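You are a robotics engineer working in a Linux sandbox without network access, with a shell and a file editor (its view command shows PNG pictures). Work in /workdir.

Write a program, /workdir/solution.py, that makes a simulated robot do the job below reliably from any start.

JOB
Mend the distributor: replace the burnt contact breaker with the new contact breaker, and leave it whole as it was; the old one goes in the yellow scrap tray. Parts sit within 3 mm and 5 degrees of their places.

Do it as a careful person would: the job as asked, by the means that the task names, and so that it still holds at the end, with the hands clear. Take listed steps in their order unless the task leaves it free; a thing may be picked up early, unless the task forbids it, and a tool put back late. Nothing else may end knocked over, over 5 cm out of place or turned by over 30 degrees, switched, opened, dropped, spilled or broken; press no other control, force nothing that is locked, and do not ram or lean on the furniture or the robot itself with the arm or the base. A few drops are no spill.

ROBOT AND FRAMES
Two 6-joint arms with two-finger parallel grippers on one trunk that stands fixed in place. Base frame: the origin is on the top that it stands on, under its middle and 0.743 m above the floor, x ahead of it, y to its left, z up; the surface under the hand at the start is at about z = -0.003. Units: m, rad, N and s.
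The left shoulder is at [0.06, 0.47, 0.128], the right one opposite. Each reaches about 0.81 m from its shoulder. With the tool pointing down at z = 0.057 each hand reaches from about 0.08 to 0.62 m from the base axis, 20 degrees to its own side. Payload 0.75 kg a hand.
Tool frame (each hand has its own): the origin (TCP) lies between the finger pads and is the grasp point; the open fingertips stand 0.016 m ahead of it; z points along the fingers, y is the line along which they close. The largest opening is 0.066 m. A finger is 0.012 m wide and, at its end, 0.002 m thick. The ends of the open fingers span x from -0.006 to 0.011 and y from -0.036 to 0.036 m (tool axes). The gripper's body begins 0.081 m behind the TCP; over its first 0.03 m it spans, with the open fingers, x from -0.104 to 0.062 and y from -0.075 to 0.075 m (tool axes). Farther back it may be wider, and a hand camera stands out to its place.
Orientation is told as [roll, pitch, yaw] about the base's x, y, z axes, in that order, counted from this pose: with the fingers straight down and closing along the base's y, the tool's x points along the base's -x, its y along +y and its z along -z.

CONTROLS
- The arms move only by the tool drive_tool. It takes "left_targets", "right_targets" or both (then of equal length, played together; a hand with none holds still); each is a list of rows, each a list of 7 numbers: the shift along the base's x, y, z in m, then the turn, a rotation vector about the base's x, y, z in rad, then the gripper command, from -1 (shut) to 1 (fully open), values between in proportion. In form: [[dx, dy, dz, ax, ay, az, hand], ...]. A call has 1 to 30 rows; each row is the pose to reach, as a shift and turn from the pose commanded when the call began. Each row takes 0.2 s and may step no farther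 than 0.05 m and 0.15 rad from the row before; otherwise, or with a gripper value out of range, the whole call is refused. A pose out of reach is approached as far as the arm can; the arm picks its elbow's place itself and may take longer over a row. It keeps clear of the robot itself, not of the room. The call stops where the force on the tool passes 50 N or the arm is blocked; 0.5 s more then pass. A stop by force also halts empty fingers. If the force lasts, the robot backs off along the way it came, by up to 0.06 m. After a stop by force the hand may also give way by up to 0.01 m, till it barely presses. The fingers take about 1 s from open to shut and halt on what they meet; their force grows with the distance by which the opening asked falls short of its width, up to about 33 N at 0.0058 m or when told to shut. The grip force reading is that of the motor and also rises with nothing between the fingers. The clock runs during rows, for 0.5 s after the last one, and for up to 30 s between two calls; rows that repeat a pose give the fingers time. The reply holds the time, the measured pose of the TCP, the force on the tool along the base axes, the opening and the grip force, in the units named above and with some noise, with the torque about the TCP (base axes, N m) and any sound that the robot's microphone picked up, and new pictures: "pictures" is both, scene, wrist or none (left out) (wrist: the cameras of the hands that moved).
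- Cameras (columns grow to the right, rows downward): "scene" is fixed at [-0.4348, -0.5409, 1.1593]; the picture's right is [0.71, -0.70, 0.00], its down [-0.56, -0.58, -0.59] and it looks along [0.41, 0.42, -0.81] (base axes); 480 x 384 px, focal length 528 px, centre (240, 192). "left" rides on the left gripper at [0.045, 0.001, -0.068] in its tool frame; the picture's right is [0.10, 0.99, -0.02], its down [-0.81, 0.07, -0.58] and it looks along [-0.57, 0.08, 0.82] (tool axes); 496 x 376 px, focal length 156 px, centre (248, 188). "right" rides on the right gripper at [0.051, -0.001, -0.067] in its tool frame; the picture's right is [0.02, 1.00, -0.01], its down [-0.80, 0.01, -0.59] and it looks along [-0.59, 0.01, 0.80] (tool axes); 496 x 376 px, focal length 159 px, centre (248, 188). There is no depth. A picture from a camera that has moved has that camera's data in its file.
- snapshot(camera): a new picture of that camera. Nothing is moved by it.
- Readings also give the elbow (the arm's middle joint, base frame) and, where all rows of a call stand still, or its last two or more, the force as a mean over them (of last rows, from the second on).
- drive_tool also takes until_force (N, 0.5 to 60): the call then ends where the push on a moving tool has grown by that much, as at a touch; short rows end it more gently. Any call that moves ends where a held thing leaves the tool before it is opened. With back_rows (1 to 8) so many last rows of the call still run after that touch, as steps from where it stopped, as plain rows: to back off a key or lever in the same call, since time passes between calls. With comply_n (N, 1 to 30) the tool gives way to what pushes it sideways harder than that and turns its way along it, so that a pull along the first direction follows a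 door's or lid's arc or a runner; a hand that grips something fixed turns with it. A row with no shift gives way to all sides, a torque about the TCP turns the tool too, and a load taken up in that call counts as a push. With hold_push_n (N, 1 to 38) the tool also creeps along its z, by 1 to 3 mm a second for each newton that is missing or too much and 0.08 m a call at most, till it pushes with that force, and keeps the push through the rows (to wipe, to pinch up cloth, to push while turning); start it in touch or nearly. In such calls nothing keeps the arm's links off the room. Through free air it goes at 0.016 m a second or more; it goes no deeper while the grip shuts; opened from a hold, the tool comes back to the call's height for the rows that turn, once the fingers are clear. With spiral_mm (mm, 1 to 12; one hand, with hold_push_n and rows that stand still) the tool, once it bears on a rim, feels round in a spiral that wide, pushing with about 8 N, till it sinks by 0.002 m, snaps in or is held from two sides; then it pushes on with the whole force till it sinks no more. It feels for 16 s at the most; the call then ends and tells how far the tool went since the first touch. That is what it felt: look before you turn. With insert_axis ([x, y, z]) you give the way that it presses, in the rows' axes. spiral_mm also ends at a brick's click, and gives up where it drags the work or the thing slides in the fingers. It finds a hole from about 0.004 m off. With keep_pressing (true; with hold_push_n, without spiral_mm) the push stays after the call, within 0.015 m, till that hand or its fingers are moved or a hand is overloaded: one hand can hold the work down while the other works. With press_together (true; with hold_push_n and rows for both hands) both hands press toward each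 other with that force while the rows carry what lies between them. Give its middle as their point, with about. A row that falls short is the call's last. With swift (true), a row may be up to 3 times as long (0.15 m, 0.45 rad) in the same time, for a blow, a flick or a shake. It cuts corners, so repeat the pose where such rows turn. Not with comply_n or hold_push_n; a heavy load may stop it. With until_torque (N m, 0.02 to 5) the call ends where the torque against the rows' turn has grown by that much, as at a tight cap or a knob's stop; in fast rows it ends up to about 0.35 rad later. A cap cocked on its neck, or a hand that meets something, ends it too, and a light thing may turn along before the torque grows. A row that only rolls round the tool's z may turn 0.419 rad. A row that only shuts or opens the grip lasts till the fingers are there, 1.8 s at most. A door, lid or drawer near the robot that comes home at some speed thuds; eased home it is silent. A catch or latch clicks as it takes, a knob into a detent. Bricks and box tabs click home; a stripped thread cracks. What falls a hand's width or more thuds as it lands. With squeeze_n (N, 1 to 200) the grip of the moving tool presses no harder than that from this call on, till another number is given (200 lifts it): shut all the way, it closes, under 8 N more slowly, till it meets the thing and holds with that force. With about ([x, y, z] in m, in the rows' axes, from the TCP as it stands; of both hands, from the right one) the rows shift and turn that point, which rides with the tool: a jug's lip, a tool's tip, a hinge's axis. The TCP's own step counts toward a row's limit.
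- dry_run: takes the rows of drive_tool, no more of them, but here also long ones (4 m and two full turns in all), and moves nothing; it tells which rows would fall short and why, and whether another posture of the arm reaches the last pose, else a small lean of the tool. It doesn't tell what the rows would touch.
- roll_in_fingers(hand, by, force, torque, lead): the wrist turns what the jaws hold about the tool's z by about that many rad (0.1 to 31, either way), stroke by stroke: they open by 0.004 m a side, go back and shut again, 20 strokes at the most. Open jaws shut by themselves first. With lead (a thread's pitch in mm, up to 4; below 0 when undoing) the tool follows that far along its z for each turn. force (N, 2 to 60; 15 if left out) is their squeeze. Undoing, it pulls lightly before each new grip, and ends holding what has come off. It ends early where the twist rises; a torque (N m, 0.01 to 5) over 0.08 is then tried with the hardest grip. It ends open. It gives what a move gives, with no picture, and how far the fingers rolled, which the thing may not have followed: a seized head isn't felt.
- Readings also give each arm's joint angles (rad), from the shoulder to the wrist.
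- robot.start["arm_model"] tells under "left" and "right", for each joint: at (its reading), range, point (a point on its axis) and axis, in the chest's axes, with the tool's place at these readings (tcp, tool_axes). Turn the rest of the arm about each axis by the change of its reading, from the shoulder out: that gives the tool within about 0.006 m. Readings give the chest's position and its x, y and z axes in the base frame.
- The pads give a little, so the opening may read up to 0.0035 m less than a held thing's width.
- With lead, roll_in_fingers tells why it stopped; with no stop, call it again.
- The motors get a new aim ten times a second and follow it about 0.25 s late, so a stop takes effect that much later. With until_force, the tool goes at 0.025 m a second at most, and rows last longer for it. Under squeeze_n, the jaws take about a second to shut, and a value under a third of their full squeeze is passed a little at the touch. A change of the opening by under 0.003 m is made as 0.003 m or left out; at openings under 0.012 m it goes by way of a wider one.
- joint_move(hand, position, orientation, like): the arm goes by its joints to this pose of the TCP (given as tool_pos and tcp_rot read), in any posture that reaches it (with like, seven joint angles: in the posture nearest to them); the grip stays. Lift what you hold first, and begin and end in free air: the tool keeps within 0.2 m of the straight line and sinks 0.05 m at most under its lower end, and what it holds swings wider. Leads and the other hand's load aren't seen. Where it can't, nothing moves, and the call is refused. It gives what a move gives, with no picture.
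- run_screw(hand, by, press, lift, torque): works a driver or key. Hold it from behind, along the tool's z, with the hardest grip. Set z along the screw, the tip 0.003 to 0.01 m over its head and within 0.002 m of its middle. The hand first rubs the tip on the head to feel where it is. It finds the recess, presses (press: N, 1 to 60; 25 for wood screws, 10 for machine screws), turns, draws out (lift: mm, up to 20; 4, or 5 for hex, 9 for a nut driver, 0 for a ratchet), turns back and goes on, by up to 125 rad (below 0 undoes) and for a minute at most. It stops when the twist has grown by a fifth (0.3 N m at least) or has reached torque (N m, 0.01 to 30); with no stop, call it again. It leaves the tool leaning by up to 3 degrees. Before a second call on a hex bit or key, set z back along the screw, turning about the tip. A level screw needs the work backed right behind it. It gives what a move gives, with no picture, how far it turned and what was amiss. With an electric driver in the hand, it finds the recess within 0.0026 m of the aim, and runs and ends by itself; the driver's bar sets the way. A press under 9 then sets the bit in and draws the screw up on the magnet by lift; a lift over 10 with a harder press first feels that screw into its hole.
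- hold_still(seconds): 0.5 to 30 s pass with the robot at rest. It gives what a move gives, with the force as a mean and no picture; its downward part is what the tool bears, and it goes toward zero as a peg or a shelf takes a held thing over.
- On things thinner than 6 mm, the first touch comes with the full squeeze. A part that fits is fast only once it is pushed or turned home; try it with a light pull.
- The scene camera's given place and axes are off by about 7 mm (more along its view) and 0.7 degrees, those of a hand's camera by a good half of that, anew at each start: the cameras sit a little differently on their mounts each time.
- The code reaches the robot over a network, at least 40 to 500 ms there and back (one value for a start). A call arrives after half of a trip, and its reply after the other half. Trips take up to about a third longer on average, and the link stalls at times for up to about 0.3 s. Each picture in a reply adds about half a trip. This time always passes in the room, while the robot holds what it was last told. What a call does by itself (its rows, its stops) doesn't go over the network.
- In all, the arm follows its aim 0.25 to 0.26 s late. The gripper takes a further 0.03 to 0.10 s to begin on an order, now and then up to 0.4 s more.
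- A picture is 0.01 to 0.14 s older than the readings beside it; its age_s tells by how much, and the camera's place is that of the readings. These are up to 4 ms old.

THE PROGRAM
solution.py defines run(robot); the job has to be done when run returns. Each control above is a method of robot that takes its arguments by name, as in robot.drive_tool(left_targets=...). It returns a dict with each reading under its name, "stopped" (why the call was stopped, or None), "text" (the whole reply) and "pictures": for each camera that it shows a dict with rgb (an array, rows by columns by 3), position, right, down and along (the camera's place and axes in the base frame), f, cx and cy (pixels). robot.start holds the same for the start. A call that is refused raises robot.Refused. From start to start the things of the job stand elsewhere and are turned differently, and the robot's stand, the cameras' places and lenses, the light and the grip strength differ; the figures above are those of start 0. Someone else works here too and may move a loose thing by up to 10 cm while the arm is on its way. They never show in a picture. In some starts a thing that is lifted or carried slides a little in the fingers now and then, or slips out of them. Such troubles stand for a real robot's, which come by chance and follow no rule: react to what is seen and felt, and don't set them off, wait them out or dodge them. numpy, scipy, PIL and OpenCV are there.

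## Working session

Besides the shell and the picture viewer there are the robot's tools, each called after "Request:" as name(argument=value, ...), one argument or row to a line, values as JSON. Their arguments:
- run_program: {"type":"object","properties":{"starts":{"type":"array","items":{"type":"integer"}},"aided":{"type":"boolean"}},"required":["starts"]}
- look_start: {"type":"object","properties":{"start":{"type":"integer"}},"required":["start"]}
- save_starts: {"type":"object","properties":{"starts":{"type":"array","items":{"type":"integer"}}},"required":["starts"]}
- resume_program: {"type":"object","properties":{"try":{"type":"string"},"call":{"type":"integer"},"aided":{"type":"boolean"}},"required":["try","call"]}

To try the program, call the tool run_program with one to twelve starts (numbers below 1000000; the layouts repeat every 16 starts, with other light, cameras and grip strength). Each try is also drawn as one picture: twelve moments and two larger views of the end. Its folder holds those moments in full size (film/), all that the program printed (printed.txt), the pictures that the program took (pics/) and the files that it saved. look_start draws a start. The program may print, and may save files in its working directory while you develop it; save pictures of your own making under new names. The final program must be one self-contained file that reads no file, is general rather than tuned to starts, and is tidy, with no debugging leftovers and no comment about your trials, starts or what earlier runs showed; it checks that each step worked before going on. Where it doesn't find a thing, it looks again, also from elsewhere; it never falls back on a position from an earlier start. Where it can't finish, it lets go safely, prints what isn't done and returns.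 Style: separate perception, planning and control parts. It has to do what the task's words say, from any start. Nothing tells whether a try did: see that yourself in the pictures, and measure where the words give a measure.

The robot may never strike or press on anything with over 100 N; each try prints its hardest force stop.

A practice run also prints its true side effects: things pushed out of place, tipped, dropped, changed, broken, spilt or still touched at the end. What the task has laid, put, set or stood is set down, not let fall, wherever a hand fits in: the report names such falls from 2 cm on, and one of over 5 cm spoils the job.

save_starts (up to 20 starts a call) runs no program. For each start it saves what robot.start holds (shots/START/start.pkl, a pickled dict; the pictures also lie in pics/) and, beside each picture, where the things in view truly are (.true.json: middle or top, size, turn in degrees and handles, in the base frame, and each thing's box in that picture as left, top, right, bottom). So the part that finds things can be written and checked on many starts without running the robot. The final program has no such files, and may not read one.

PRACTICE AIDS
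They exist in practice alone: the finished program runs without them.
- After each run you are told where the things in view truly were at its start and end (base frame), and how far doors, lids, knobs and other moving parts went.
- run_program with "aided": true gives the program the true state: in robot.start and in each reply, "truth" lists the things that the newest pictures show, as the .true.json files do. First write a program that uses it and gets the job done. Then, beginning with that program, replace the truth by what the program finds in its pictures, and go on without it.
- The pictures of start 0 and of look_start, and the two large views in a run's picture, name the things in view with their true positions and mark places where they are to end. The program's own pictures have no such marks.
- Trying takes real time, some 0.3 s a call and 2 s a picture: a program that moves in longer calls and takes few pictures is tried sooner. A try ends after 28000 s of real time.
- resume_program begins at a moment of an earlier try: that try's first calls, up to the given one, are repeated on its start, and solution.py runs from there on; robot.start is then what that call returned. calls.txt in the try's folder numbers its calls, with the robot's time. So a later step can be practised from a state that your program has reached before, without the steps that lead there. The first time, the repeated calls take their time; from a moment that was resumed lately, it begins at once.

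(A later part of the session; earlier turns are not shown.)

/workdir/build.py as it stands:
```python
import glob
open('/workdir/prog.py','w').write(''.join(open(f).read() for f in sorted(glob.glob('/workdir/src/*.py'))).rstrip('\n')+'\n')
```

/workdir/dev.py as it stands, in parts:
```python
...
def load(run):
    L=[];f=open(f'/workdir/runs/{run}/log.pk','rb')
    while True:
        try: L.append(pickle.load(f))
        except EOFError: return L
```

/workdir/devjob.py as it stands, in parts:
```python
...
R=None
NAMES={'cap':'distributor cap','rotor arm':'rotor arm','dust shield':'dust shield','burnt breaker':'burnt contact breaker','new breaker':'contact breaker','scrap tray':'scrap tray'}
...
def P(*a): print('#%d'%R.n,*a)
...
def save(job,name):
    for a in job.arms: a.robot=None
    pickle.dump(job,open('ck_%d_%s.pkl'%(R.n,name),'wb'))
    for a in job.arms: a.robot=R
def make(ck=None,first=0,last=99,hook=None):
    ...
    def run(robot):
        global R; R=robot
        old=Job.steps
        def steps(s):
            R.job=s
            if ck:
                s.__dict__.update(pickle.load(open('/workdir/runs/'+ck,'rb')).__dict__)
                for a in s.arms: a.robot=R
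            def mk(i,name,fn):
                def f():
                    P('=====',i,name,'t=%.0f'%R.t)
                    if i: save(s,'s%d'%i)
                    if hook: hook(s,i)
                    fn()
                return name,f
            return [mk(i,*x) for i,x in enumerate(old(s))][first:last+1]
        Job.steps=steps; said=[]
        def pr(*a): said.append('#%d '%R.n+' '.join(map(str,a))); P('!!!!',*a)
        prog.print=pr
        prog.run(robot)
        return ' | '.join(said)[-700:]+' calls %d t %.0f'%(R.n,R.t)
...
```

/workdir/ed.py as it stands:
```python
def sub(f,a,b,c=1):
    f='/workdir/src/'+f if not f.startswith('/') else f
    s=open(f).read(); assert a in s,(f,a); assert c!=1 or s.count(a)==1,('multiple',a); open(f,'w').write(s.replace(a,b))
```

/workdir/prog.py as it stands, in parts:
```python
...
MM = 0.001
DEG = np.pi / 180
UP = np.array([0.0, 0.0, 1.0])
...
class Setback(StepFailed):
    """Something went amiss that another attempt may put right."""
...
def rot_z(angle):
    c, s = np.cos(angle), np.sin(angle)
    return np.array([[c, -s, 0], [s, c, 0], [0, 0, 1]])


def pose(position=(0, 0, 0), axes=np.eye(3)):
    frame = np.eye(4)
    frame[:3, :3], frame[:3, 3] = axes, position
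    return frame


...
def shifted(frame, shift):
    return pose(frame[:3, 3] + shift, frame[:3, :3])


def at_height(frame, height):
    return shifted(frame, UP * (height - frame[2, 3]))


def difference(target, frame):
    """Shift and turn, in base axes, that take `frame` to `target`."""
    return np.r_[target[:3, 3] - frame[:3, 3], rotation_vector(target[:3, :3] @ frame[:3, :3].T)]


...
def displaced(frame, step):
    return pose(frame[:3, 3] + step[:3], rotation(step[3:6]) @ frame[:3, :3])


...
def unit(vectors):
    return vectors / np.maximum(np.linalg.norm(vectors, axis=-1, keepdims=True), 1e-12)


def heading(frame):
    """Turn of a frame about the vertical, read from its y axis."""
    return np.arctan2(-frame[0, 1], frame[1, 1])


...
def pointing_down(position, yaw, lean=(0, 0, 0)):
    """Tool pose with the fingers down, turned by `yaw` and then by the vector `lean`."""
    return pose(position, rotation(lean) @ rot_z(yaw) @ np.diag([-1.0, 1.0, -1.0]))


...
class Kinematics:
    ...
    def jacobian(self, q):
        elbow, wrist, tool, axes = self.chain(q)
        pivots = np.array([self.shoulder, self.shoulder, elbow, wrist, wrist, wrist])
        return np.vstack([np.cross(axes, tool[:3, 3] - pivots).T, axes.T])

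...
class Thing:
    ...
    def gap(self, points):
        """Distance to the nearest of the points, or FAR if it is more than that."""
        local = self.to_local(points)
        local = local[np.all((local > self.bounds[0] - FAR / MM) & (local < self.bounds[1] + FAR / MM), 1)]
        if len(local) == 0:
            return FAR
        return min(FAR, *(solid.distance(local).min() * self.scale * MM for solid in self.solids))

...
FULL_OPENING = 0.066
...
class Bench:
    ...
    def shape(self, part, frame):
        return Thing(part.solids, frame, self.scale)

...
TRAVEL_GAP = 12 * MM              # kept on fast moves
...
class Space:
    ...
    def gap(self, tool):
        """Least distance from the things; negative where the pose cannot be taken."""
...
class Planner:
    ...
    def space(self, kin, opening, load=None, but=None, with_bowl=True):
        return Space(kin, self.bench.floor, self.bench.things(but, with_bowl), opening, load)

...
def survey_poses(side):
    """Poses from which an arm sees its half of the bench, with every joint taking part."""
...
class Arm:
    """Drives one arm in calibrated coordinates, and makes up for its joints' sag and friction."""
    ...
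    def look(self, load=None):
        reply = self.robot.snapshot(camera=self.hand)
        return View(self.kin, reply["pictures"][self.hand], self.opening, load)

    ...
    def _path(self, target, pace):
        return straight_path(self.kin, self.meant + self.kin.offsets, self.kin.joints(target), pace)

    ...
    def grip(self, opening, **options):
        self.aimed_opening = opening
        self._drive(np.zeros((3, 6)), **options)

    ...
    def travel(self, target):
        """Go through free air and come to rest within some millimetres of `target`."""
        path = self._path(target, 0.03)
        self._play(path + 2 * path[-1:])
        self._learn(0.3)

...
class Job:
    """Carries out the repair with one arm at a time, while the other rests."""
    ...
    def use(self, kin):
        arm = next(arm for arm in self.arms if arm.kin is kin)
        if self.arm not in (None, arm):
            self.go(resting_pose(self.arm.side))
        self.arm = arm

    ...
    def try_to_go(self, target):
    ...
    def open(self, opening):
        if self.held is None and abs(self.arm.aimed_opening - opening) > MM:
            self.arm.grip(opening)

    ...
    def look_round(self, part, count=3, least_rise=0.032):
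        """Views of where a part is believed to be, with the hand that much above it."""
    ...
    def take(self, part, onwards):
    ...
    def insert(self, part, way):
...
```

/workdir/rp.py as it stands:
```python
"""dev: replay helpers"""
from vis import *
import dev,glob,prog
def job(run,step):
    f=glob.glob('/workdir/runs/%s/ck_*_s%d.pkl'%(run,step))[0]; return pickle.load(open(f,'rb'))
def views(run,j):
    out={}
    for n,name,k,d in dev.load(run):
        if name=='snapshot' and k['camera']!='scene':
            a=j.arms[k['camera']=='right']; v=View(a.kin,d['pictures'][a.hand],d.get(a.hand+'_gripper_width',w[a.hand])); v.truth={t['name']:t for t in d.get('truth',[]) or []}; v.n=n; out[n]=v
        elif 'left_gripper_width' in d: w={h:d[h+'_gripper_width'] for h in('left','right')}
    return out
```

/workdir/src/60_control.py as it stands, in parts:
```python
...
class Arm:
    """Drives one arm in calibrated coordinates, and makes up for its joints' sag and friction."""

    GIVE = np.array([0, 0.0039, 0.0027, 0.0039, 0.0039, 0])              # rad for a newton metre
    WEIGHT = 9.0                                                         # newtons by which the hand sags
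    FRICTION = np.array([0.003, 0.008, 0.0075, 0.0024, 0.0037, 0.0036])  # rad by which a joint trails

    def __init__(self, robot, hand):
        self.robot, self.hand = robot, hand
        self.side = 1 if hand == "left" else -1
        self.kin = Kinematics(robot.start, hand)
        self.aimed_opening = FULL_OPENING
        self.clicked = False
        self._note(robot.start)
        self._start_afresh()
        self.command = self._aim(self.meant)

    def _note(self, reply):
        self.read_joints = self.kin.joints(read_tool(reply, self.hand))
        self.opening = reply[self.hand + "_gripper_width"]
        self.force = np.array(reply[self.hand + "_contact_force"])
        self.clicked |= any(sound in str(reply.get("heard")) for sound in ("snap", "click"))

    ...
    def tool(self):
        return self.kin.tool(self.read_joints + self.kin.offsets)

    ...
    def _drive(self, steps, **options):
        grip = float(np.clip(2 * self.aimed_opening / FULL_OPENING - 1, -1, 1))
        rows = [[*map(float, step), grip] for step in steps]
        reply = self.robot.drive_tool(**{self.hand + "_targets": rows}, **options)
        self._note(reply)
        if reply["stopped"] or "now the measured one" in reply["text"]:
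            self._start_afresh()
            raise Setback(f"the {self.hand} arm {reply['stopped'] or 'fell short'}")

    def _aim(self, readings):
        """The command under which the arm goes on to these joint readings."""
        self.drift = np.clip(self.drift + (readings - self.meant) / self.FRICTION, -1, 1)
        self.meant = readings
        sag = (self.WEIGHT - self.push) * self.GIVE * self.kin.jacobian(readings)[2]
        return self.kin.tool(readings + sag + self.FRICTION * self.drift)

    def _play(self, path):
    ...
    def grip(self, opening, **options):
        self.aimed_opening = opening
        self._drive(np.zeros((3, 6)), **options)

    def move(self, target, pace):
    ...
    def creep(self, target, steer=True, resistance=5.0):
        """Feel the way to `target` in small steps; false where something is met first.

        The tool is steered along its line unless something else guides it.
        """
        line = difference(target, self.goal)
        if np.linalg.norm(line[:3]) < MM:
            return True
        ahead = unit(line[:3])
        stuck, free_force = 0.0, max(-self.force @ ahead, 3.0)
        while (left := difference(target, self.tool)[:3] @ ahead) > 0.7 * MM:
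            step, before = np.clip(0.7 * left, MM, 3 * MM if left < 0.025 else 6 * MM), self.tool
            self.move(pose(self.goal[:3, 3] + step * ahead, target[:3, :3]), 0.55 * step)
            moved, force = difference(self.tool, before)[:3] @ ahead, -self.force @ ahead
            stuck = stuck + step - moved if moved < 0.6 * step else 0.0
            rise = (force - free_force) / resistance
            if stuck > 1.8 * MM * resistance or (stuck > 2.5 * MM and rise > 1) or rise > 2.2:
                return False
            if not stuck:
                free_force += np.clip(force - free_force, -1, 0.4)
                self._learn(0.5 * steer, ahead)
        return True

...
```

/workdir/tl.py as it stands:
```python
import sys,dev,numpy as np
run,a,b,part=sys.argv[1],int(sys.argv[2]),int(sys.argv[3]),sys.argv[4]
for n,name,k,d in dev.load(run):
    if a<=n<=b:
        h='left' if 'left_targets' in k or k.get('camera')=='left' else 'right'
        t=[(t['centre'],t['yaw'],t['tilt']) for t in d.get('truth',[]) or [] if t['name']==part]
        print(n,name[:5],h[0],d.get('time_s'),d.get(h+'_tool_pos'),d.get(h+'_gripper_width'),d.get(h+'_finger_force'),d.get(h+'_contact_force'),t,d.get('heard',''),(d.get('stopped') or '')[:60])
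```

```bash
cd /workdir && cat runs/019_start7/printed.txt | cut -c1-600; grep -n "left the tool" runs/019_start7/out.txt | cut -c1-260; cat jl.py | head -40
```

```text
#102 cap: the left arm stopped in row 1 (left hand): the held thing left the tool; the commanded pose is now the measured one; trying again | #103 cap: the left arm stopped in row 5 (left hand): the held thing left the tool; the commanded pose is now the measured one; trying again | #203 Stopped: the cap is nowhere to be seen. Not done: take off the cap, take off the rotor arm, take off the dust shield, put the burnt breaker in the tray, fit the new breaker, put the dust shield back, put the rotor arm back, put the cap back. calls 204 t 444 real 280 s
29:   #102 t=218.5 drive_tool: stopped in row 1 (left hand): the held thing left the tool; the commanded pose is now the measured one
31:#102 !!!! cap: the left arm stopped in row 1 (left hand): the held thing left the tool; the commanded pose is now the measured one; trying again
32:   #103 t=220.9 drive_tool: stopped in row 5 (left hand): the held thing left the tool; the commanded pose is now the measured one
33:#103 !!!! cap: the left arm stopped in row 5 (left hand): the held thing left the tool; the commanded pose is now the measured one; trying again
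from rp import *
def joint_log(run,hand):
    L=dev.load(run); st=L[0][3]; kin=Kinematics(st,hand)
    q=kin.joints(read_tool(st,hand)); sag=lambda q:Arm.WEIGHT*Arm.GIVE*kin.jacobian(q)[2]
    cmd=kin.tool(q+sag(q)); out=[]
    for n,name,k,d in L:
        if name=='drive_tool' and hand+'_targets' in k:
            rows=k[hand+'_targets']; cmd=displaced(cmd,np.array(rows[-1][:6])); q=kin.joints(read_tool(d,hand))
            reset='now the measured' in d['text']
            if reset: cmd=kin.tool(q)
            out.append(dict(n=n,t=d['time_s'],q=q,qc=kin.joints(cmd),sag=sag(q),f=np.array(d[hand+'_contact_force']),m=np.array(d[hand+'_moment']),rows=len(rows),reset=reset or 'out of reach' in d['text'],w=d[hand+'_gripper_width'],raw=np.array(d[hand+'_joint angles'])))
    return kin,out
if __name__=='__main__':
    import sys
    kin,J=joint_log(sys.argv[1],sys.argv[2]); np.set_printoptions(precision=1,formatter={'float':lambda x:'%6.1f'%x})
    for a,b in zip(J,J[1:]):
        if int(sys.argv[3])<=b['n']<=int(sys.argv[4]):
            tau=kin.jacobian(b['q']).T@np.r_[b['f'],b['m']]
            print(b['n'],'%2d'%b['rows'],'dq',np.clip((b['q']-a['q'])*1e3,-99,99)[:5],'e',((b['qc']-b['q']-b['sag'])*1e3)[:5],'tau',tau[:3],'q2 %.2f'%b['q'][2])
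```

```bash
cd /workdir && python tl.py 019_start7 80 106 'distributor cap' | cut -c1-200; ./lg 019_start7 60 106 | cut -c1-250
```

```text
80 drive l 189.3 [0.1017, 0.0601, 0.1655] 0.0659 0.1 [0.4, -5.0, 2.1] [([0.096, 0.056, 0.13], -90.0, 0)]  
81 snaps l None None None None None [([0.096, 0.056, 0.13], -90.0, 0)]  
82 drive l 191.6 [0.1016, 0.0593, 0.1631] 0.0659 0.0 [-0.1, -4.7, 1.1] [([0.096, 0.056, 0.13], -90.0, 0)]  
83 drive l 192.9 [0.1015, 0.0597, 0.1618] 0.0659 0.0 [-0.4, -3.1, 3.5] [([0.096, 0.056, 0.13], -90.0, 0)]  
84 drive l 194.2 [0.1016, 0.0594, 0.1594] 0.0659 0.0 [0.5, -1.5, 3.4] [([0.096, 0.056, 0.13], -90.0, 0)]  
85 drive l 195.6 [0.1017, 0.0598, 0.1565] 0.0659 0.1 [-0.2, -1.6, 3.6] [([0.096, 0.056, 0.13], -90.0, 0)]  
86 drive l 196.9 [0.1022, 0.0594, 0.1533] 0.0659 0.2 [-0.3, -2.0, 2.4] [([0.096, 0.056, 0.13], -90.0, 0)]  
87 drive l 198.2 [0.1025, 0.0591, 0.1506] 0.0659 0.1 [-0.4, -1.4, 3.3] [([0.096, 0.056, 0.13], -90.0, 0)]  
88 drive l 199.6 [0.1023, 0.0587, 0.1478] 0.0659 0.1 [-0.3, -2.0, 2.6] [([0.096, 0.056, 0.13], -90.0, 0)]  
89 drive l 200.9 [0.1022, 0.0599, 0.1432] 0.0659 0.0 [-0.4, -1.0, 3.2] [([0.096, 0.056, 0.13], -90.0, 0)]  
90 drive l 202.2 [0.1023, 0.0596, 0.1422] 0.0659 0.2 [0.5, -1.1, 4.0] [([0.096, 0.056, 0.13], -90.0, 0)]  
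91 drive l 203.6 [0.1022, 0.0601, 0.1411] 0.0659 0.0 [-0.2, -0.7, 2.6] [([0.096, 0.056, 0.13], -90.0, 0)]  
92 drive l 205.3 [0.1024, 0.0599, 0.1409] 0.0581 33.0 [0.2, -1.2, 9.5] [([0.096, 0.056, 0.13], -90.0, 0)]  
93 drive l 206.6 [0.1023, 0.0598, 0.1409] 0.0581 32.4 [-1.0, 4.5, -4.1] [([0.096, 0.056, 0.13], -90.0, 0)]  
94 drive l 207.9 [0.1025, 0.0606, 0.145] 0.0581 33.1 [-0.1, 3.3, -3.7] [([0.096, 0.057, 0.134], -90.0, 0)] pop 
95 drive l 209.3 [0.1032, 0.0594, 0.1505] 0.0581 32.6 [0.2, -3.5, -2.1] [([0.096, 0.056, 0.14], -90.0, 0)]  
96 drive l 210.6 [0.1032, 0.06, 0.1554] 0.0581 32.9 [-0.2, -1.7, -4.8] [([0.096, 0.057, 0.145], -90.0, 1)]  
97 drive l 211.9 [0.1032, 0.0598, 0.1611] 0.0581 33.1 [-0.6, -1.0, -4.8] [([0.096, 0.056, 0.151], -90.0, 0)]  
98 drive l 213.2 [0.1027, 0.0599, 0.1677] 0.0581 33.1 [-0.1, -0.3, -5.5] [([0.096, 0.057, 0.157], -90.0, 0)]  
99 drive l 214.6 [0.1029, 0.0588, 0.1737] 0.0581 32.9 [0.3, -0.7, -5.3] [([0.096, 0.056, 0.163], -90.0, 0)]  
100 drive l 215.9 [0.1031, 0.0605, 0.1776] 0.0581 32.9 [0.0, -1.8, -5.5] [([0.096, 0.057, 0.167], -90.0, 0)]  
101 drive l 217.2 [0.103, 0.0599, 0.1806] 0.0591 0.2 [0.7, -0.8, -4.3] [([0.093, 0.056, 0.133], -90.0, 4)]  
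102 drive l 218.5 [0.1028, 0.0605, 0.1831] 0.0118 33.1 [0.0, 1.3, 0.2] [([0.096, 0.057, 0.132], -91.0, 0)]  stopped in row 1 (left hand): the held thing left the tool; 
103 drive l 220.9 [0.1277, 0.1208, 0.2214] 0.0 25.7 [0.1, 0.9, -0.5] [([0.096, 0.056, 0.131], -98.0, 0)]  stopped in row 5 (left hand): the held thing left the tool; 
104 drive l 224.5 [0.2004, 0.3084, 0.3142] 0.0 26.2 [2.1, -3.2, 1.9] [([0.096, 0.056, 0.131], -98.0, 0)]  
105 drive l 227.2 [0.2003, 0.3084, 0.3142] 0.0657 0.0 [-0.5, 1.5, -1.7] [([0.096, 0.056, 0.131], -98.0, 0)]  
106 snaps l None None None None None [([0.096, 0.056, 0.131], -98.0, 0)]  
#64   distributor [96.89 56.25 89.54] yaw -91.4 tilt 0.0 s 1.069 TRUE [96.00 56.00 88.00] yaw -90.0 tilt 0
#64   spot scrap tray True [ 128.73 -110.53   -3.89] yaw 85.9 tilt 0.0 TRUE [ 131.00 -111.00   -6.00] yaw -3.0 tilt 0
#64   spot new breaker True [171.82 108.62  -5.09] yaw -115.6 tilt 0.0 TRUE [171.00 110.00  -6.00] yaw -116.0 tilt 0
#64 ===== 1 take off the cap t=138
#64   choose_grip cap L w 54.2 [ 96.81  52.86 142.37] yaw -91 lean 0 cpu 0.3
#72   distributor [96.70 56.00 89.31] yaw -91.4 tilt 0.2 s 1.071 TRUE [96.00 56.00 88.00] yaw -90.0 tilt 0
#72   measure cap True [96.49 55.75 88.96] yaw -91.2 tilt 0.2 TRUE [96.00 56.00 88.00] yaw -90.0 tilt 0
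#72   choose_grip cap L w 54.2 [ 96.53  52.47 141.88] yaw -91 lean 0 cpu 0.3
#92    grip 0.0 -> 58.1 {'squeeze_n': 200}
   #94 t=207.9 drive_tool: heard: pop
   #102 t=218.5 drive_tool: stopped in row 1 (left hand): the held thing left the tool; the commanded pose is now the measured one
#102    creep l -> exc dir [0.00 0.00 1.00] miss [  0.40   0.70 -13.46] [-0.23  0.01 -0.06] 51.6/4 46.1/2 41.2/5 35.5/5 28.9/6 22.9/5 19.0/6 16.0/4 13.5/-0
#102 !!!! cap: the left arm stopped in row 1 (left hand): the held thing left the tool; the commanded pose is now the measured one; trying again
   #103 t=220.9 drive_tool: stopped in row 5 (left hand): the held thing left the tool; the commanded pose is now the measured one
#103 !!!! cap: the left arm stopped in row 5 (left hand): the held thing left the tool; the commanded pose is now the measured one; trying again
#105    grip 66.0 -> 65.7 {}
```

```bash
cd /workdir && cat runs/01[689]_*/out.txt runs/02[01]_*/out.txt 2>/dev/null | grep -E "drive_tool:" | sed -E 's/^ *#[0-9]+ t=[0-9.]+ //; s/[0-9]+(\.[0-9]+)?/N/g' | sort | uniq -c | sort -rn | cut -c1-330; python - <<'E'
import dev
L=dev.load('019_start6')
for n,name,k,d in L:
    if 'out of reach' in d.get('text',''):
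        print(n,d['stopped'],[x for x in d if not x.startswith(('left','right','chest'))]); print(d['text'][:420]); break
E
```

```text
     21 drive_tool: heard: pop
     12 drive_tool: heard: snap
      9 drive_tool: left hand out of reach, approached as far as the arm can: row N (row N: the arm would meet the robot's body; short by N m and N rad)
      2 drive_tool: stopped in row N (left hand): the held thing left the tool; the commanded pose is now the measured one
399 None ['stopped', 'text', 'time_s', 'truth', 'pictures']
time_s: 583.6
left_tool_pos: [0.0446, 0.0696, 0.0315]
left_tcp_rot: [-0.026, -0.511, -1.312]
left_contact_force: [-0.3, 3.2, 2.5]
left_moment: [0.16, -0.04, 0.1]
left_gripper_width: 0.0376
left_finger_force: 0.1
left_joint angles: [1.686, 0.122, 0.0, 2.239, -0.497, 0.33, 0.801]
left_elbow: [0.0488, 0.375, 0.419]
left hand out of reach, approached as far as the arm can: row 2 (row 2: the arm would meet the robot's bod
```

```bash
cd /workdir && ./lg 019_start6 395 470 | cut -c1-230 | head -50; python - <<'E'
import pickle
g=pickle.load(open('/workdir/guard.pkl','rb')); print(type(g),len(g)); print(g[0] if isinstance(g,list) else list(g.items())[0])
E
```

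```text
   #399 t=583.6 drive_tool: left hand out of reach, approached as far as the arm can: row 2 (row 2: the arm would meet the robot's body; short by 0.003 m and 0.0 rad)
   #401 t=585.5 drive_tool: left hand out of reach, approached as far as the arm can: row 2 (row 2: the arm would meet the robot's body; short by 0.003 m and 0.0 rad)
#401    creep l -> False dir [ 0.11 -0.46 -0.88] miss [-1.88  8.22 15.71] [ 0.13 -0.21 -0.10] 17.8/4 17.8/4 17.8/4 17.8/4
#402 !!!! new breaker: the fingers did not get round it; trying again
#402   choose_grip new breaker L w 25.4 [47.57 62.40 18.43] yaw -77 lean 30 cpu 4.9
#404    grip 66.0 -> 65.5 {}
#413   measure new breaker True [48.48 60.73 -2.26] yaw 2.8 tilt 0.0 TRUE [45.00 59.00 -2.00] yaw 3.0 tilt 0
#413   choose_grip new breaker L w 25.4 [47.35 62.21 18.42] yaw -77 lean 30 cpu 4.8
#414    grip 36.4 -> 36.4 {}
#435    creep l -> False dir [ 0.04 -0.59 -0.80] miss [-0.05 -0.86  2.18] [-0.21  0.17  0.05] 9.3/4 5.8/4 3.3/3 1.4/3 1.2/3 1.2/4 1.2/4 1.2/4 1.2/3 1.2/3 1.2/3 1.2/4 1.2/2
#435 !!!! new breaker: the hand met something on its way; trying again
#435   choose_grip new breaker L w 25.4 [47.35 62.21 18.42] yaw -77 lean 30 cpu 4.8
#443    grip 66.0 -> 66.1 {}
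#452   measure new breaker True [48.74 60.59 -2.45] yaw 2.6 tilt 0.0 TRUE [45.00 59.00 -2.00] yaw 3.0 tilt 0
#452   choose_grip new breaker L w 25.4 [47.62 62.08 18.23] yaw -77 lean 30 cpu 5.6
#453    grip 36.4 -> 36.7 {}
#469    creep l -> False dir [ 0.05 -0.61 -0.79] miss [-0.21 -0.42  3.37] [-0.18  0.07  0.05] 9.8/3 6.1/4 3.3/3 2.4/5 2.4/4 2.4/3 2.4/4 2.4/4
#469 !!!! new breaker: the hand met something on its way; trying again
#469   choose_grip new breaker L w 25.4 [47.62 62.08 18.23] yaw -77 lean 30 cpu 5.3
<class 'list'> 749
(6, 0.0661, array([[ 0.65579059, -0.16241129, -0.73726608,  0.04969754],
       [-0.10794091, -0.98672315,  0.1213515 ,  0.07490117],
       [-0.74718637,  0.        , -0.66461458,  0.01820509],
       [ 0.        ,  0.        ,  0.        ,  1.        ]]), 0.003, 0.984983587939294, np.float64(0.08988899396868555), 1.9934751689477723, -0.8438184602429222)
```

```bash
cd /workdir && python - <<'E'
from ed import sub
f='60_control.py'
sub(f,"""    GIVE = np.array([0, 0.0039, 0.0027, 0.0039, 0.0039, 0])              # rad for a newton metre
    WEIGHT = 9.0                                                         # newtons by which the hand sags
    FRICTION = np.array([0.003, 0.008, 0.0075, 0.0024, 0.0037, 0.0036])  # rad by which a joint trails
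""","""    GIVE = np.array([0, 0.0039, 0.0027, 0.0039, 0.0039, 0])               # rad for a newton metre
    WEIGHT = 9.0                                                          # newtons by which the hand sags
    FRICTION = np.array([0.003, 0.0034, 0.0075, 0.0024, 0.0037, 0.0036])  # rad by which a joint trails
    LOAD_FRICTION = np.array([0, 0.016, 0, 0, 0, 0])                      # and more for each metre of lever
""")
sub(f,"""        self.drift = np.clip(self.drift + (readings - self.meant) / self.FRICTION, -1, 1)
        self.meant = readings
        sag = (self.WEIGHT - self.push) * self.GIVE * self.kin.jacobian(readings)[2]
        return self.kin.tool(readings + sag + self.FRICTION * self.drift)
""","""        levers = self.kin.jacobian(readings)[2]
        friction = self.FRICTION + self.LOAD_FRICTION * np.abs(levers)
        self.drift = np.clip(self.drift + (readings - self.meant) / friction, -1, 1)
        self.meant = readings
        return self.kin.tool(readings + (self.WEIGHT - self.push) * self.GIVE * levers + friction * self.drift)
""")
sub(f,"""            raise Setback(f"the {self.hand} arm {reply['stopped'] or 'fell short'}")
""","""            raise Setback(f"the {self.hand} arm {reply['stopped'] or 'fell short'}")
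        if "out of reach" in reply["text"]:
            self.command = self._aim(self.read_joints)
            raise Setback(f"the {self.hand} arm fell short")
        if self.holding and reply[self.hand + "_finger_force"] < 3:
            raise Setback("the grip has given way")
""")
sub(f,"""        self.clicked = False
        self._note(robot.start)""","""        self.clicked = self.holding = False
        self._note(robot.start)""")
sub(f,"""        self.aimed_opening = opening
        self._drive(np.zeros((3, 6)), **options)
""","""        self.aimed_opening, self.holding = opening, False
        self._drive(np.zeros((3, 6)), **options)
        self.holding = self.opening > opening + 4 * MM
""")
sub(f,"stuck > 1.8 * MM * resistance","stuck > 3 * MM * resistance")
E
python build.py; python - <<'E'
import sys; sys.path.insert(0,'/workdir')
import dev,glob,numpy as np
# finger force while holding / right after closing, opening after a grip call
lo=[];op=[]
for r in sorted(glob.glob('/workdir/runs/01[89]_*')):
    L=dev.load(r.split('/')[-1]); last={}
    for n,name,k,d in L:
        if name!='drive_tool': continue
        h='left' if 'left_targets' in k else 'right'; g=k[h+'_targets'][-1][6]; w=d[h+'_gripper_width']; aim=(g+1)/2*.066
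        if g==-1 and w>.004: lo.append((d[h+'_finger_force'],r[-8:],n,w))
        if g>-1 and last.get(h)!=g: op.append((round((w-aim)*1e3,1),r[-8:],n))
        last[h]=g
print(sorted(lo)[:6]); print(sorted(op)[:4],sorted(op)[-4:])
E
ls runs/018_start0/*.pkl runs/019_start2/*.pkl
```

```text
[(0.2, '9_start7', 101, 0.0591), (11.6, '_start12', 585, 0.057), (11.8, '9_start2', 540, 0.06), (12.0, '_start12', 600, 0.057), (12.1, '9_start2', 536, 0.06), (12.1, '9_start5', 251, 0.0627)]
[(-2.4, '8_start0', 492), (-2.4, '8_start0', 568), (-1.7, '_start12', 144), (-1.7, '_start12', 812)] [(1.2, '9_start6', 376), (1.2, '9_start6', 601), (1.7, '_start12', 72), (1.7, '_start12', 721)]
runs/018_start0/ck_136_s2.pkl
runs/018_start0/ck_203_s3.pkl
runs/018_start0/ck_272_s4.pkl
runs/018_start0/ck_358_s5.pkl
runs/018_start0/ck_485_s6.pkl
runs/018_start0/ck_575_s7.pkl
runs/018_start0/ck_64_s1.pkl
runs/018_start0/ck_661_s8.pkl
runs/019_start2/ck_138_s2.pkl
runs/019_start2/ck_207_s3.pkl
runs/019_start2/ck_283_s4.pkl
runs/019_start2/ck_408_s5.pkl
runs/019_start2/ck_507_s6.pkl
runs/019_start2/ck_618_s7.pkl
runs/019_start2/ck_64_s1.pkl
runs/019_start2/ck_742_s8.pkl
```

```bash
cd /workdir && cat > drops.py <<'E'
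"""dev only: deliberate drops"""
import devjob,pickle
from devjob import *
Arm.holding=False
def truth_of(job,part):
    for cam in('scene','left','right'):
        r=devjob.R.snapshot(camera=cam)
        for t in r.get('truth') or []:
            if t['name']==NAMES[part.name]: return t
def relocate(job,part,t):
    part.thing=job.bench.shape(part,pose([*t['centre'][:2],job.bench.floor],rot_z(t['yaw']*DEG))); part.seated=False
def drop(job,part,height,lean,move):
    job.take(part,[job.planner.way_to_bench]); arm=job.arm
    T=at_height(arm.goal,job.bench.floor+height+job.grip.tool[2,3])
    if lean:
        out=unit((T[:3,3]-arm.kin.shoulder)*[1,1,0]); ax=np.cross(out,UP)
        T=max((displaced(T,np.r_[0,0,0,s*ax*lean]) for s in(1,-1)),key=arm.kin.margin)
    arm.travel(shifted(T,-np.array(move)*.6))
    path=arm._path(shifted(T,np.array(move)*.4),.03); path+=path[-1:]*2
    aims=[arm._aim(q-arm.kin.offsets) for q in path]; w=min(arm.opening+.006,.066); g=2*w/.066-1
    rows=[[*map(float,difference(a,arm.command)),g] for a in aims]; arm.command=aims[-1]
    r=devjob.R.drive_tool(**{arm.hand+'_targets':rows}); arm._note(r); arm.aimed_opening=w; arm.holding=False; job.held=job.grip=None
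    arm.grip(.066); arm.travel(pointing_down([*T[:2,3],.2],heading(T)))
    t=truth_of(job,part); P('DROP',part.name,height,lean,move,'from',T[:3,3],t)
    relocate(job,part,t); return t
def hook(job,i):
    b=job.bench; rng=np.random.default_rng(1); TT={}
    for part in(b.breaker,b.rotor,b.shield,b.cap):
        for k in range(3):
            t=drop(job,part,[.11,.14,.06][k],[0,0,65*DEG][k],[[0,0,0],[0,.09,0],[0,0,0]][k])
            if t['tilt']>20: break
        TT[part.name]=t
    views=[]
    for arm in job.arms[:1]:
        job.use(arm.kin); space=job.planner.space(arm.kin,FULL_OPENING)
        for tool in survey_poses(arm.side):
            if tool[2,3]>.18 and space.gap(tool)>=TRAVEL_GAP and job.try_to_go(tool): views.append(arm.look())
    close={p.name:job.look_round(p,5,.045) for p in(b.breaker,b.rotor,b.shield,b.cap)}
    save(job,'drop'); 
    for a in job.arms: a.robot=None
    pickle.dump((job,views,close,devjob.R.truth),open('drop.pkl','wb'))
    raise SystemError('done')
E
cat > solution.py <<'E'
import sys; sys.path.insert(0,'/workdir')
import devjob,drops
run=devjob.make(ck='018_start0/ck_358_s5.pkl',first=5,hook=drops.hook)
E
```

```text
(no output)
```

Request:
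resume_program(
  try="018_start0",
  call=358,
  aided=true,
)

```text
start 0: the program ran to its end; ended at 568 s after 0 calls; force stops 0; side effects: none; picture: runs/023_start0/film.png
truly, at the start (base frame, m): contact breaker middle [0.006, -0.133, 0.005], turned -175.0 degrees; distributor cap middle [0.114, 0.064, 0.123], turned -89.0 degrees; yellow scrap tray top [0.147, -0.219, 0.001], turned -98.0 degrees; distributor leaflet middle [0.314, 0.116, 0.128], turned -85.0 degrees; scrap tray middle [0.147, -0.219, 0.01], turned -98.0 degrees; mainshaft leaflet middle [0.549, 0.095, 0.128], turned 95.0 degrees
truly, at the end (base frame, m): contact breaker middle [0.006, -0.133, 0.005], turned -175.0 degrees; dust shield middle [0.03, 0.263, 0.008], turned -99.0 degrees; rotor arm middle [0.156, 0.18, 0.007], turned -72.0 degrees; distributor cap middle [0.127, 0.274, 0.036], turned -71.0 degrees; burnt contact breaker middle [0.148, -0.218, 0.009], turned -19.0 degrees; yellow scrap tray top [0.147, -0.219, 0.001], turned -98.0 degrees; scrap tray middle [0.147, -0.219, 0.01], turned -98.0 degrees; distributor leaflet middle [0.314, 0.116, 0.128], turned -85.0 degrees
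        ~~^^^^^^^^^^^^
  File "/workdir/devjob.py", line 99, in run
    prog.run(robot)
    ~~~~~~~~^^^^^^^
  File "/workdir/prog.py", line 1879, in run
    job = Job(robot)
  File "/workdir/prog.py", line 1573, in __init__
    self.arms = [Arm(robot, "left"), Arm(robot, "right")]
                 ~~~^^^^^^^^^^^^^^^
  File "/workdir/prog.py", line 1427, in __init__
    self.kin = Kinematics(robot.start, hand)
               ~~~~~~~~~~^^^^^^^^^^^^^^^^^^^
  File "/workdir/prog.py", line 147, in __init__
    picture = start["pictures"][hand]
              ~~~~~~~~~~~~~~~~~^^^^^^
KeyError: 'left'
 real 0 s
```

```bash
cd /workdir && python - <<'E'
from ed import sub
s=open('/workdir/devjob.py').read()
if 'robot.start=pickle' not in s:
    sub('/workdir/devjob.py',"        old=Job.steps\n","        old=Job.steps\n        if ck: robot.start=pickle.load(open('/workdir/runs/018_start0/log.pk','rb'))[3]\n")
E
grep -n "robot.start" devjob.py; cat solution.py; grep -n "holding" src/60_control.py
```

```text
83:        if ck: robot.start=pickle.load(open('/workdir/runs/018_start0/log.pk','rb'))[3]
import sys; sys.path.insert(0,'/workdir')
import devjob,drops
run=devjob.make(ck='018_start0/ck_358_s5.pkl',first=5,hook=drops.hook)
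18:        self.clicked = self.holding = False
58:        if self.holding and reply[self.hand + "_finger_force"] < 3:
89:        self.aimed_opening, self.holding = opening, False
91:        self.holding = self.opening > opening + 4 * MM
```

Request:
resume_program(
  try="018_start0",
  call=358,
  aided=true,
)

```text
start 0: the program ran to its end; ended at 726 s after 87 calls; force stops 0; side effects: none; picture: runs/024_start0/film.png
truly, at the start (base frame, m): contact breaker middle [0.006, -0.133, 0.005], turned -175.0 degrees; distributor cap middle [0.114, 0.064, 0.123], turned -89.0 degrees; yellow scrap tray top [0.147, -0.219, 0.001], turned -98.0 degrees; distributor leaflet middle [0.314, 0.116, 0.128], turned -85.0 degrees; scrap tray middle [0.147, -0.219, 0.01], turned -98.0 degrees; mainshaft leaflet middle [0.549, 0.095, 0.128], turned 95.0 degrees
truly, at the end (base frame, m): contact breaker middle [-0.04, -0.116, 0.002], turned -103.0 degrees; dust shield middle [0.001, 0.21, 0.008], turned -99.0 degrees; rotor arm middle [0.124, 0.324, 0.006], turned -116.0 degrees; distributor cap middle [0.127, 0.274, 0.036], turned -71.0 degrees; burnt contact breaker middle [0.148, -0.218, 0.009], turned -19.0 degrees; yellow scrap tray top [0.147, -0.219, 0.001], turned -98.0 degrees; scrap tray middle [0.147, -0.219, 0.01], turned -98.0 degrees; distributor leaflet middle [0.314, 0.116, 0.128], turned -85.0 degrees
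#84 Stopped: it is not where it should be. Not done: fit the new breaker, put the dust shield back, put the rotor arm back, put the cap back. calls 87 t 726 real 88 s
```

```bash
cd /workdir && grep -E "DROP|!!!!|measure" runs/024_start0/out.txt | cut -c1-330; grep -n "measure dust" runs/018_start0/out.txt | cut -c1-200;  grep -n "spot" runs/01[89]_*/out.txt | grep -v "#6[0-9] " | cut -c1-200
```

```text
#7   measure new breaker True [  -0.10 -134.99   -4.50] yaw -175.2 tilt 0.0 TRUE [   6.00 -133.00   -3.00] yaw -175.0 tilt 0
#37 DROP new breaker 0.11 0 [0, 0, 0] from [ 0.00 -0.13  0.12] {'name': 'contact breaker', 'centre': [-0.04, -0.116, 0.002], 'size': [0.026, 0.012, 0.017], 'yaw': -103.0, 'tilt': 90, 'foot_top_z': [-0.005, 0.008]}
#48   measure rotor arm True [147.99 185.62  -4.79] yaw -72.1 tilt 0.0 TRUE [156.00 180.00  -3.00] yaw -72.0 tilt 0
#78 DROP rotor arm 0.11 0 [0, 0, 0] from [0.15 0.18 0.12] {'name': 'rotor arm', 'centre': [0.124, 0.324, 0.006], 'size': [0.033, 0.022, 0.02], 'yaw': -116.0, 'tilt': 90, 'foot_top_z': [-0.01, 0.022]}
#84   measure dust shield False None TRUE [  1.00 210.00  -3.00] yaw -99.0 tilt 0
#84 !!!! Stopped: it is not where it should be. Not done: fit the new breaker, put the dust shield back, put the rotor arm back, put the cap back.
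89:#217   measure dust shield True [107.65  64.76  87.60] yaw -89.3 tilt 0.4 TRUE [114.00  64.00  88.00] yaw -89.0 tilt 0
236:#497   measure dust shield True [ 23.22 263.78  -3.58] yaw -98.2 tilt 0.0 TRUE [ 30.00 263.00  -3.00] yaw -99.0 tilt 0
274:#575   measure dust shield True [107.80  64.47  87.61] yaw -89.3 tilt 0.6 TRUE [114.00  64.00  88.00] yaw -90.0 tilt 0
runs/019_start7/out.txt:49:#128   spot cap False None TRUE [96.00 56.00 89.00] yaw -98.0 tilt 0
runs/019_start7/out.txt:65:#153   spot cap False None TRUE [96.00 56.00 89.00] yaw -98.0 tilt 0
runs/019_start7/out.txt:81:#178   spot cap False None TRUE [96.00 56.00 89.00] yaw -98.0 tilt 0
runs/019_start7/out.txt:97:#203   spot cap False None TRUE [96.00 56.00 89.00] yaw -98.0 tilt 0
runs/019_start8/out.txt:295:#584   spot rotor arm False None TRUE [ 44.00 181.00  -9.00] yaw -148.0 tilt 0
runs/019_start8/out.txt:313:#609   spot rotor arm False None TRUE [ 44.00 181.00  -9.00] yaw -148.0 tilt 0
runs/019_start8/out.txt:331:#634   spot rotor arm True [ -7.23  51.72 -11.59] yaw -157.0 tilt 0.0 TRUE [ 44.00 181.00  -9.00] yaw -148.0 tilt 0
```

```bash
cd /workdir && python - <<'E'
from ed import sub
sub('/workdir/drops.py',"""    job.take(part,[job.planner.way_to_bench]); arm=job.arm
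""","""    for k in range(3):
        try: job.take(part,[job.planner.way_to_bench]); break
        except Setback as e: P('setback',e); relocate(job,part,truth_of(job,part))
    arm=job.arm
""")
E
```

```text
(no output)
```

Request:
resume_program(
  try="018_start0",
  call=358,
  aided=true,
)

```text
start 0: the program ran to its end; ended at 1094 s after 330 calls; force stops 0; side effects: ds points on the floor; ds rotor was dropped, not set down; picture: runs/025_start0/film.png
truly, at the start (base frame, m): contact breaker middle [0.006, -0.133, 0.005], turned -175.0 degrees; distributor cap middle [0.114, 0.064, 0.123], turned -89.0 degrees; yellow scrap tray top [0.147, -0.219, 0.001], turned -98.0 degrees; distributor leaflet middle [0.314, 0.116, 0.128], turned -85.0 degrees; scrap tray middle [0.147, -0.219, 0.01], turned -98.0 degrees; mainshaft leaflet middle [0.549, 0.095, 0.128], turned 95.0 degrees
truly, at the end (base frame, m): dust shield middle [0.029, 0.263, 0.008], turned -98.0 degrees; rotor arm middle [0.153, 0.126, 0.009], turned 17.0 degrees; distributor cap middle [0.127, 0.274, 0.036], turned -71.0 degrees; burnt contact breaker middle [0.148, -0.218, 0.009], turned -19.0 degrees; yellow scrap tray top [0.147, -0.219, 0.001], turned -98.0 degrees; scrap tray middle [0.147, -0.219, 0.01], turned -98.0 degrees; distributor leaflet middle [0.314, 0.116, 0.128], turned -85.0 degrees
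#292 Stopped: the left arm fell short. Not done: fit the new breaker, put the dust shield back, put the rotor arm back, put the cap back. calls 330 t 1094 real 312 s
```

```bash
cd /workdir && grep -E "DROP|!!!!|setback|drive_tool:" runs/025_start0/out.txt | cut -c1-300
```

```text
   #39 t=627.9 drive_tool: heard: thud
#42 DROP new breaker 0.11 0 [0, 0, 0] from [ 0.00 -0.13  0.13] {'name': 'contact breaker', 'centre': [-0.006, -0.133, 0.005], 'size': [0.026, 0.012, 0.017], 'yaw': 176.0, 'tilt': 0, 'foot_top_z': [-0.003, 0.013]}
   #75 t=684.8 drive_tool: heard: thud, thud, thud, thud
#78 DROP new breaker 0.14 0 [0, 0.09, 0] from [-0.01 -0.13  0.16] {'name': 'contact breaker', 'centre': [-0.161, -0.991, -0.738], 'size': [0.026, 0.012, 0.017], 'yaw': 101.0, 'tilt': 90, 'foot_top_z': [-0.745, -0.732]}
#92 setback it has been moved
   #141 t=802.2 drive_tool: heard: thud
#144 DROP rotor arm 0.11 0 [0, 0, 0] from [0.13 0.15 0.13] {'name': 'rotor arm', 'centre': [0.133, 0.145, 0.007], 'size': [0.033, 0.022, 0.02], 'yaw': -70.0, 'tilt': 0, 'foot_top_z': [-0.003, 0.017]}
#192 DROP rotor arm 0.14 0 [0, 0.09, 0] from [0.12 0.15 0.16] {'name': 'rotor arm', 'centre': [0.153, 0.126, 0.009], 'size': [0.033, 0.022, 0.02], 'yaw': 17.0, 'tilt': 153, 'foot_top_z': [-0.007, 0.025]}
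   #223 t=935.6 drive_tool: heard: thud
#226 DROP dust shield 0.11 0 [0, 0, 0] from [0.02 0.26 0.13] {'name': 'dust shield', 'centre': [0.064, 0.26, 0.008], 'size': [0.055, 0.055, 0.022], 'yaw': -92.0, 'tilt': 0, 'foot_top_z': [-0.003, 0.019]}
   #259 t=991.6 drive_tool: heard: thud
#262 DROP dust shield 0.14 0 [0, 0.09, 0] from [0.05 0.26 0.16] {'name': 'dust shield', 'centre': [0.065, 0.198, 0.008], 'size': [0.055, 0.055, 0.022], 'yaw': -92.0, 'tilt': 0, 'foot_top_z': [-0.003, 0.019]}
   #292 t=1045.2 drive_tool: left hand out of reach, approached as far as the arm can: row 14 (row 14: the arm would meet the robot's body; short by 0.005 m and 0.105 rad)
#292 !!!! Stopped: the left arm fell short. Not done: fit the new breaker, put the dust shield back, put the rotor arm back, put the cap back.
```

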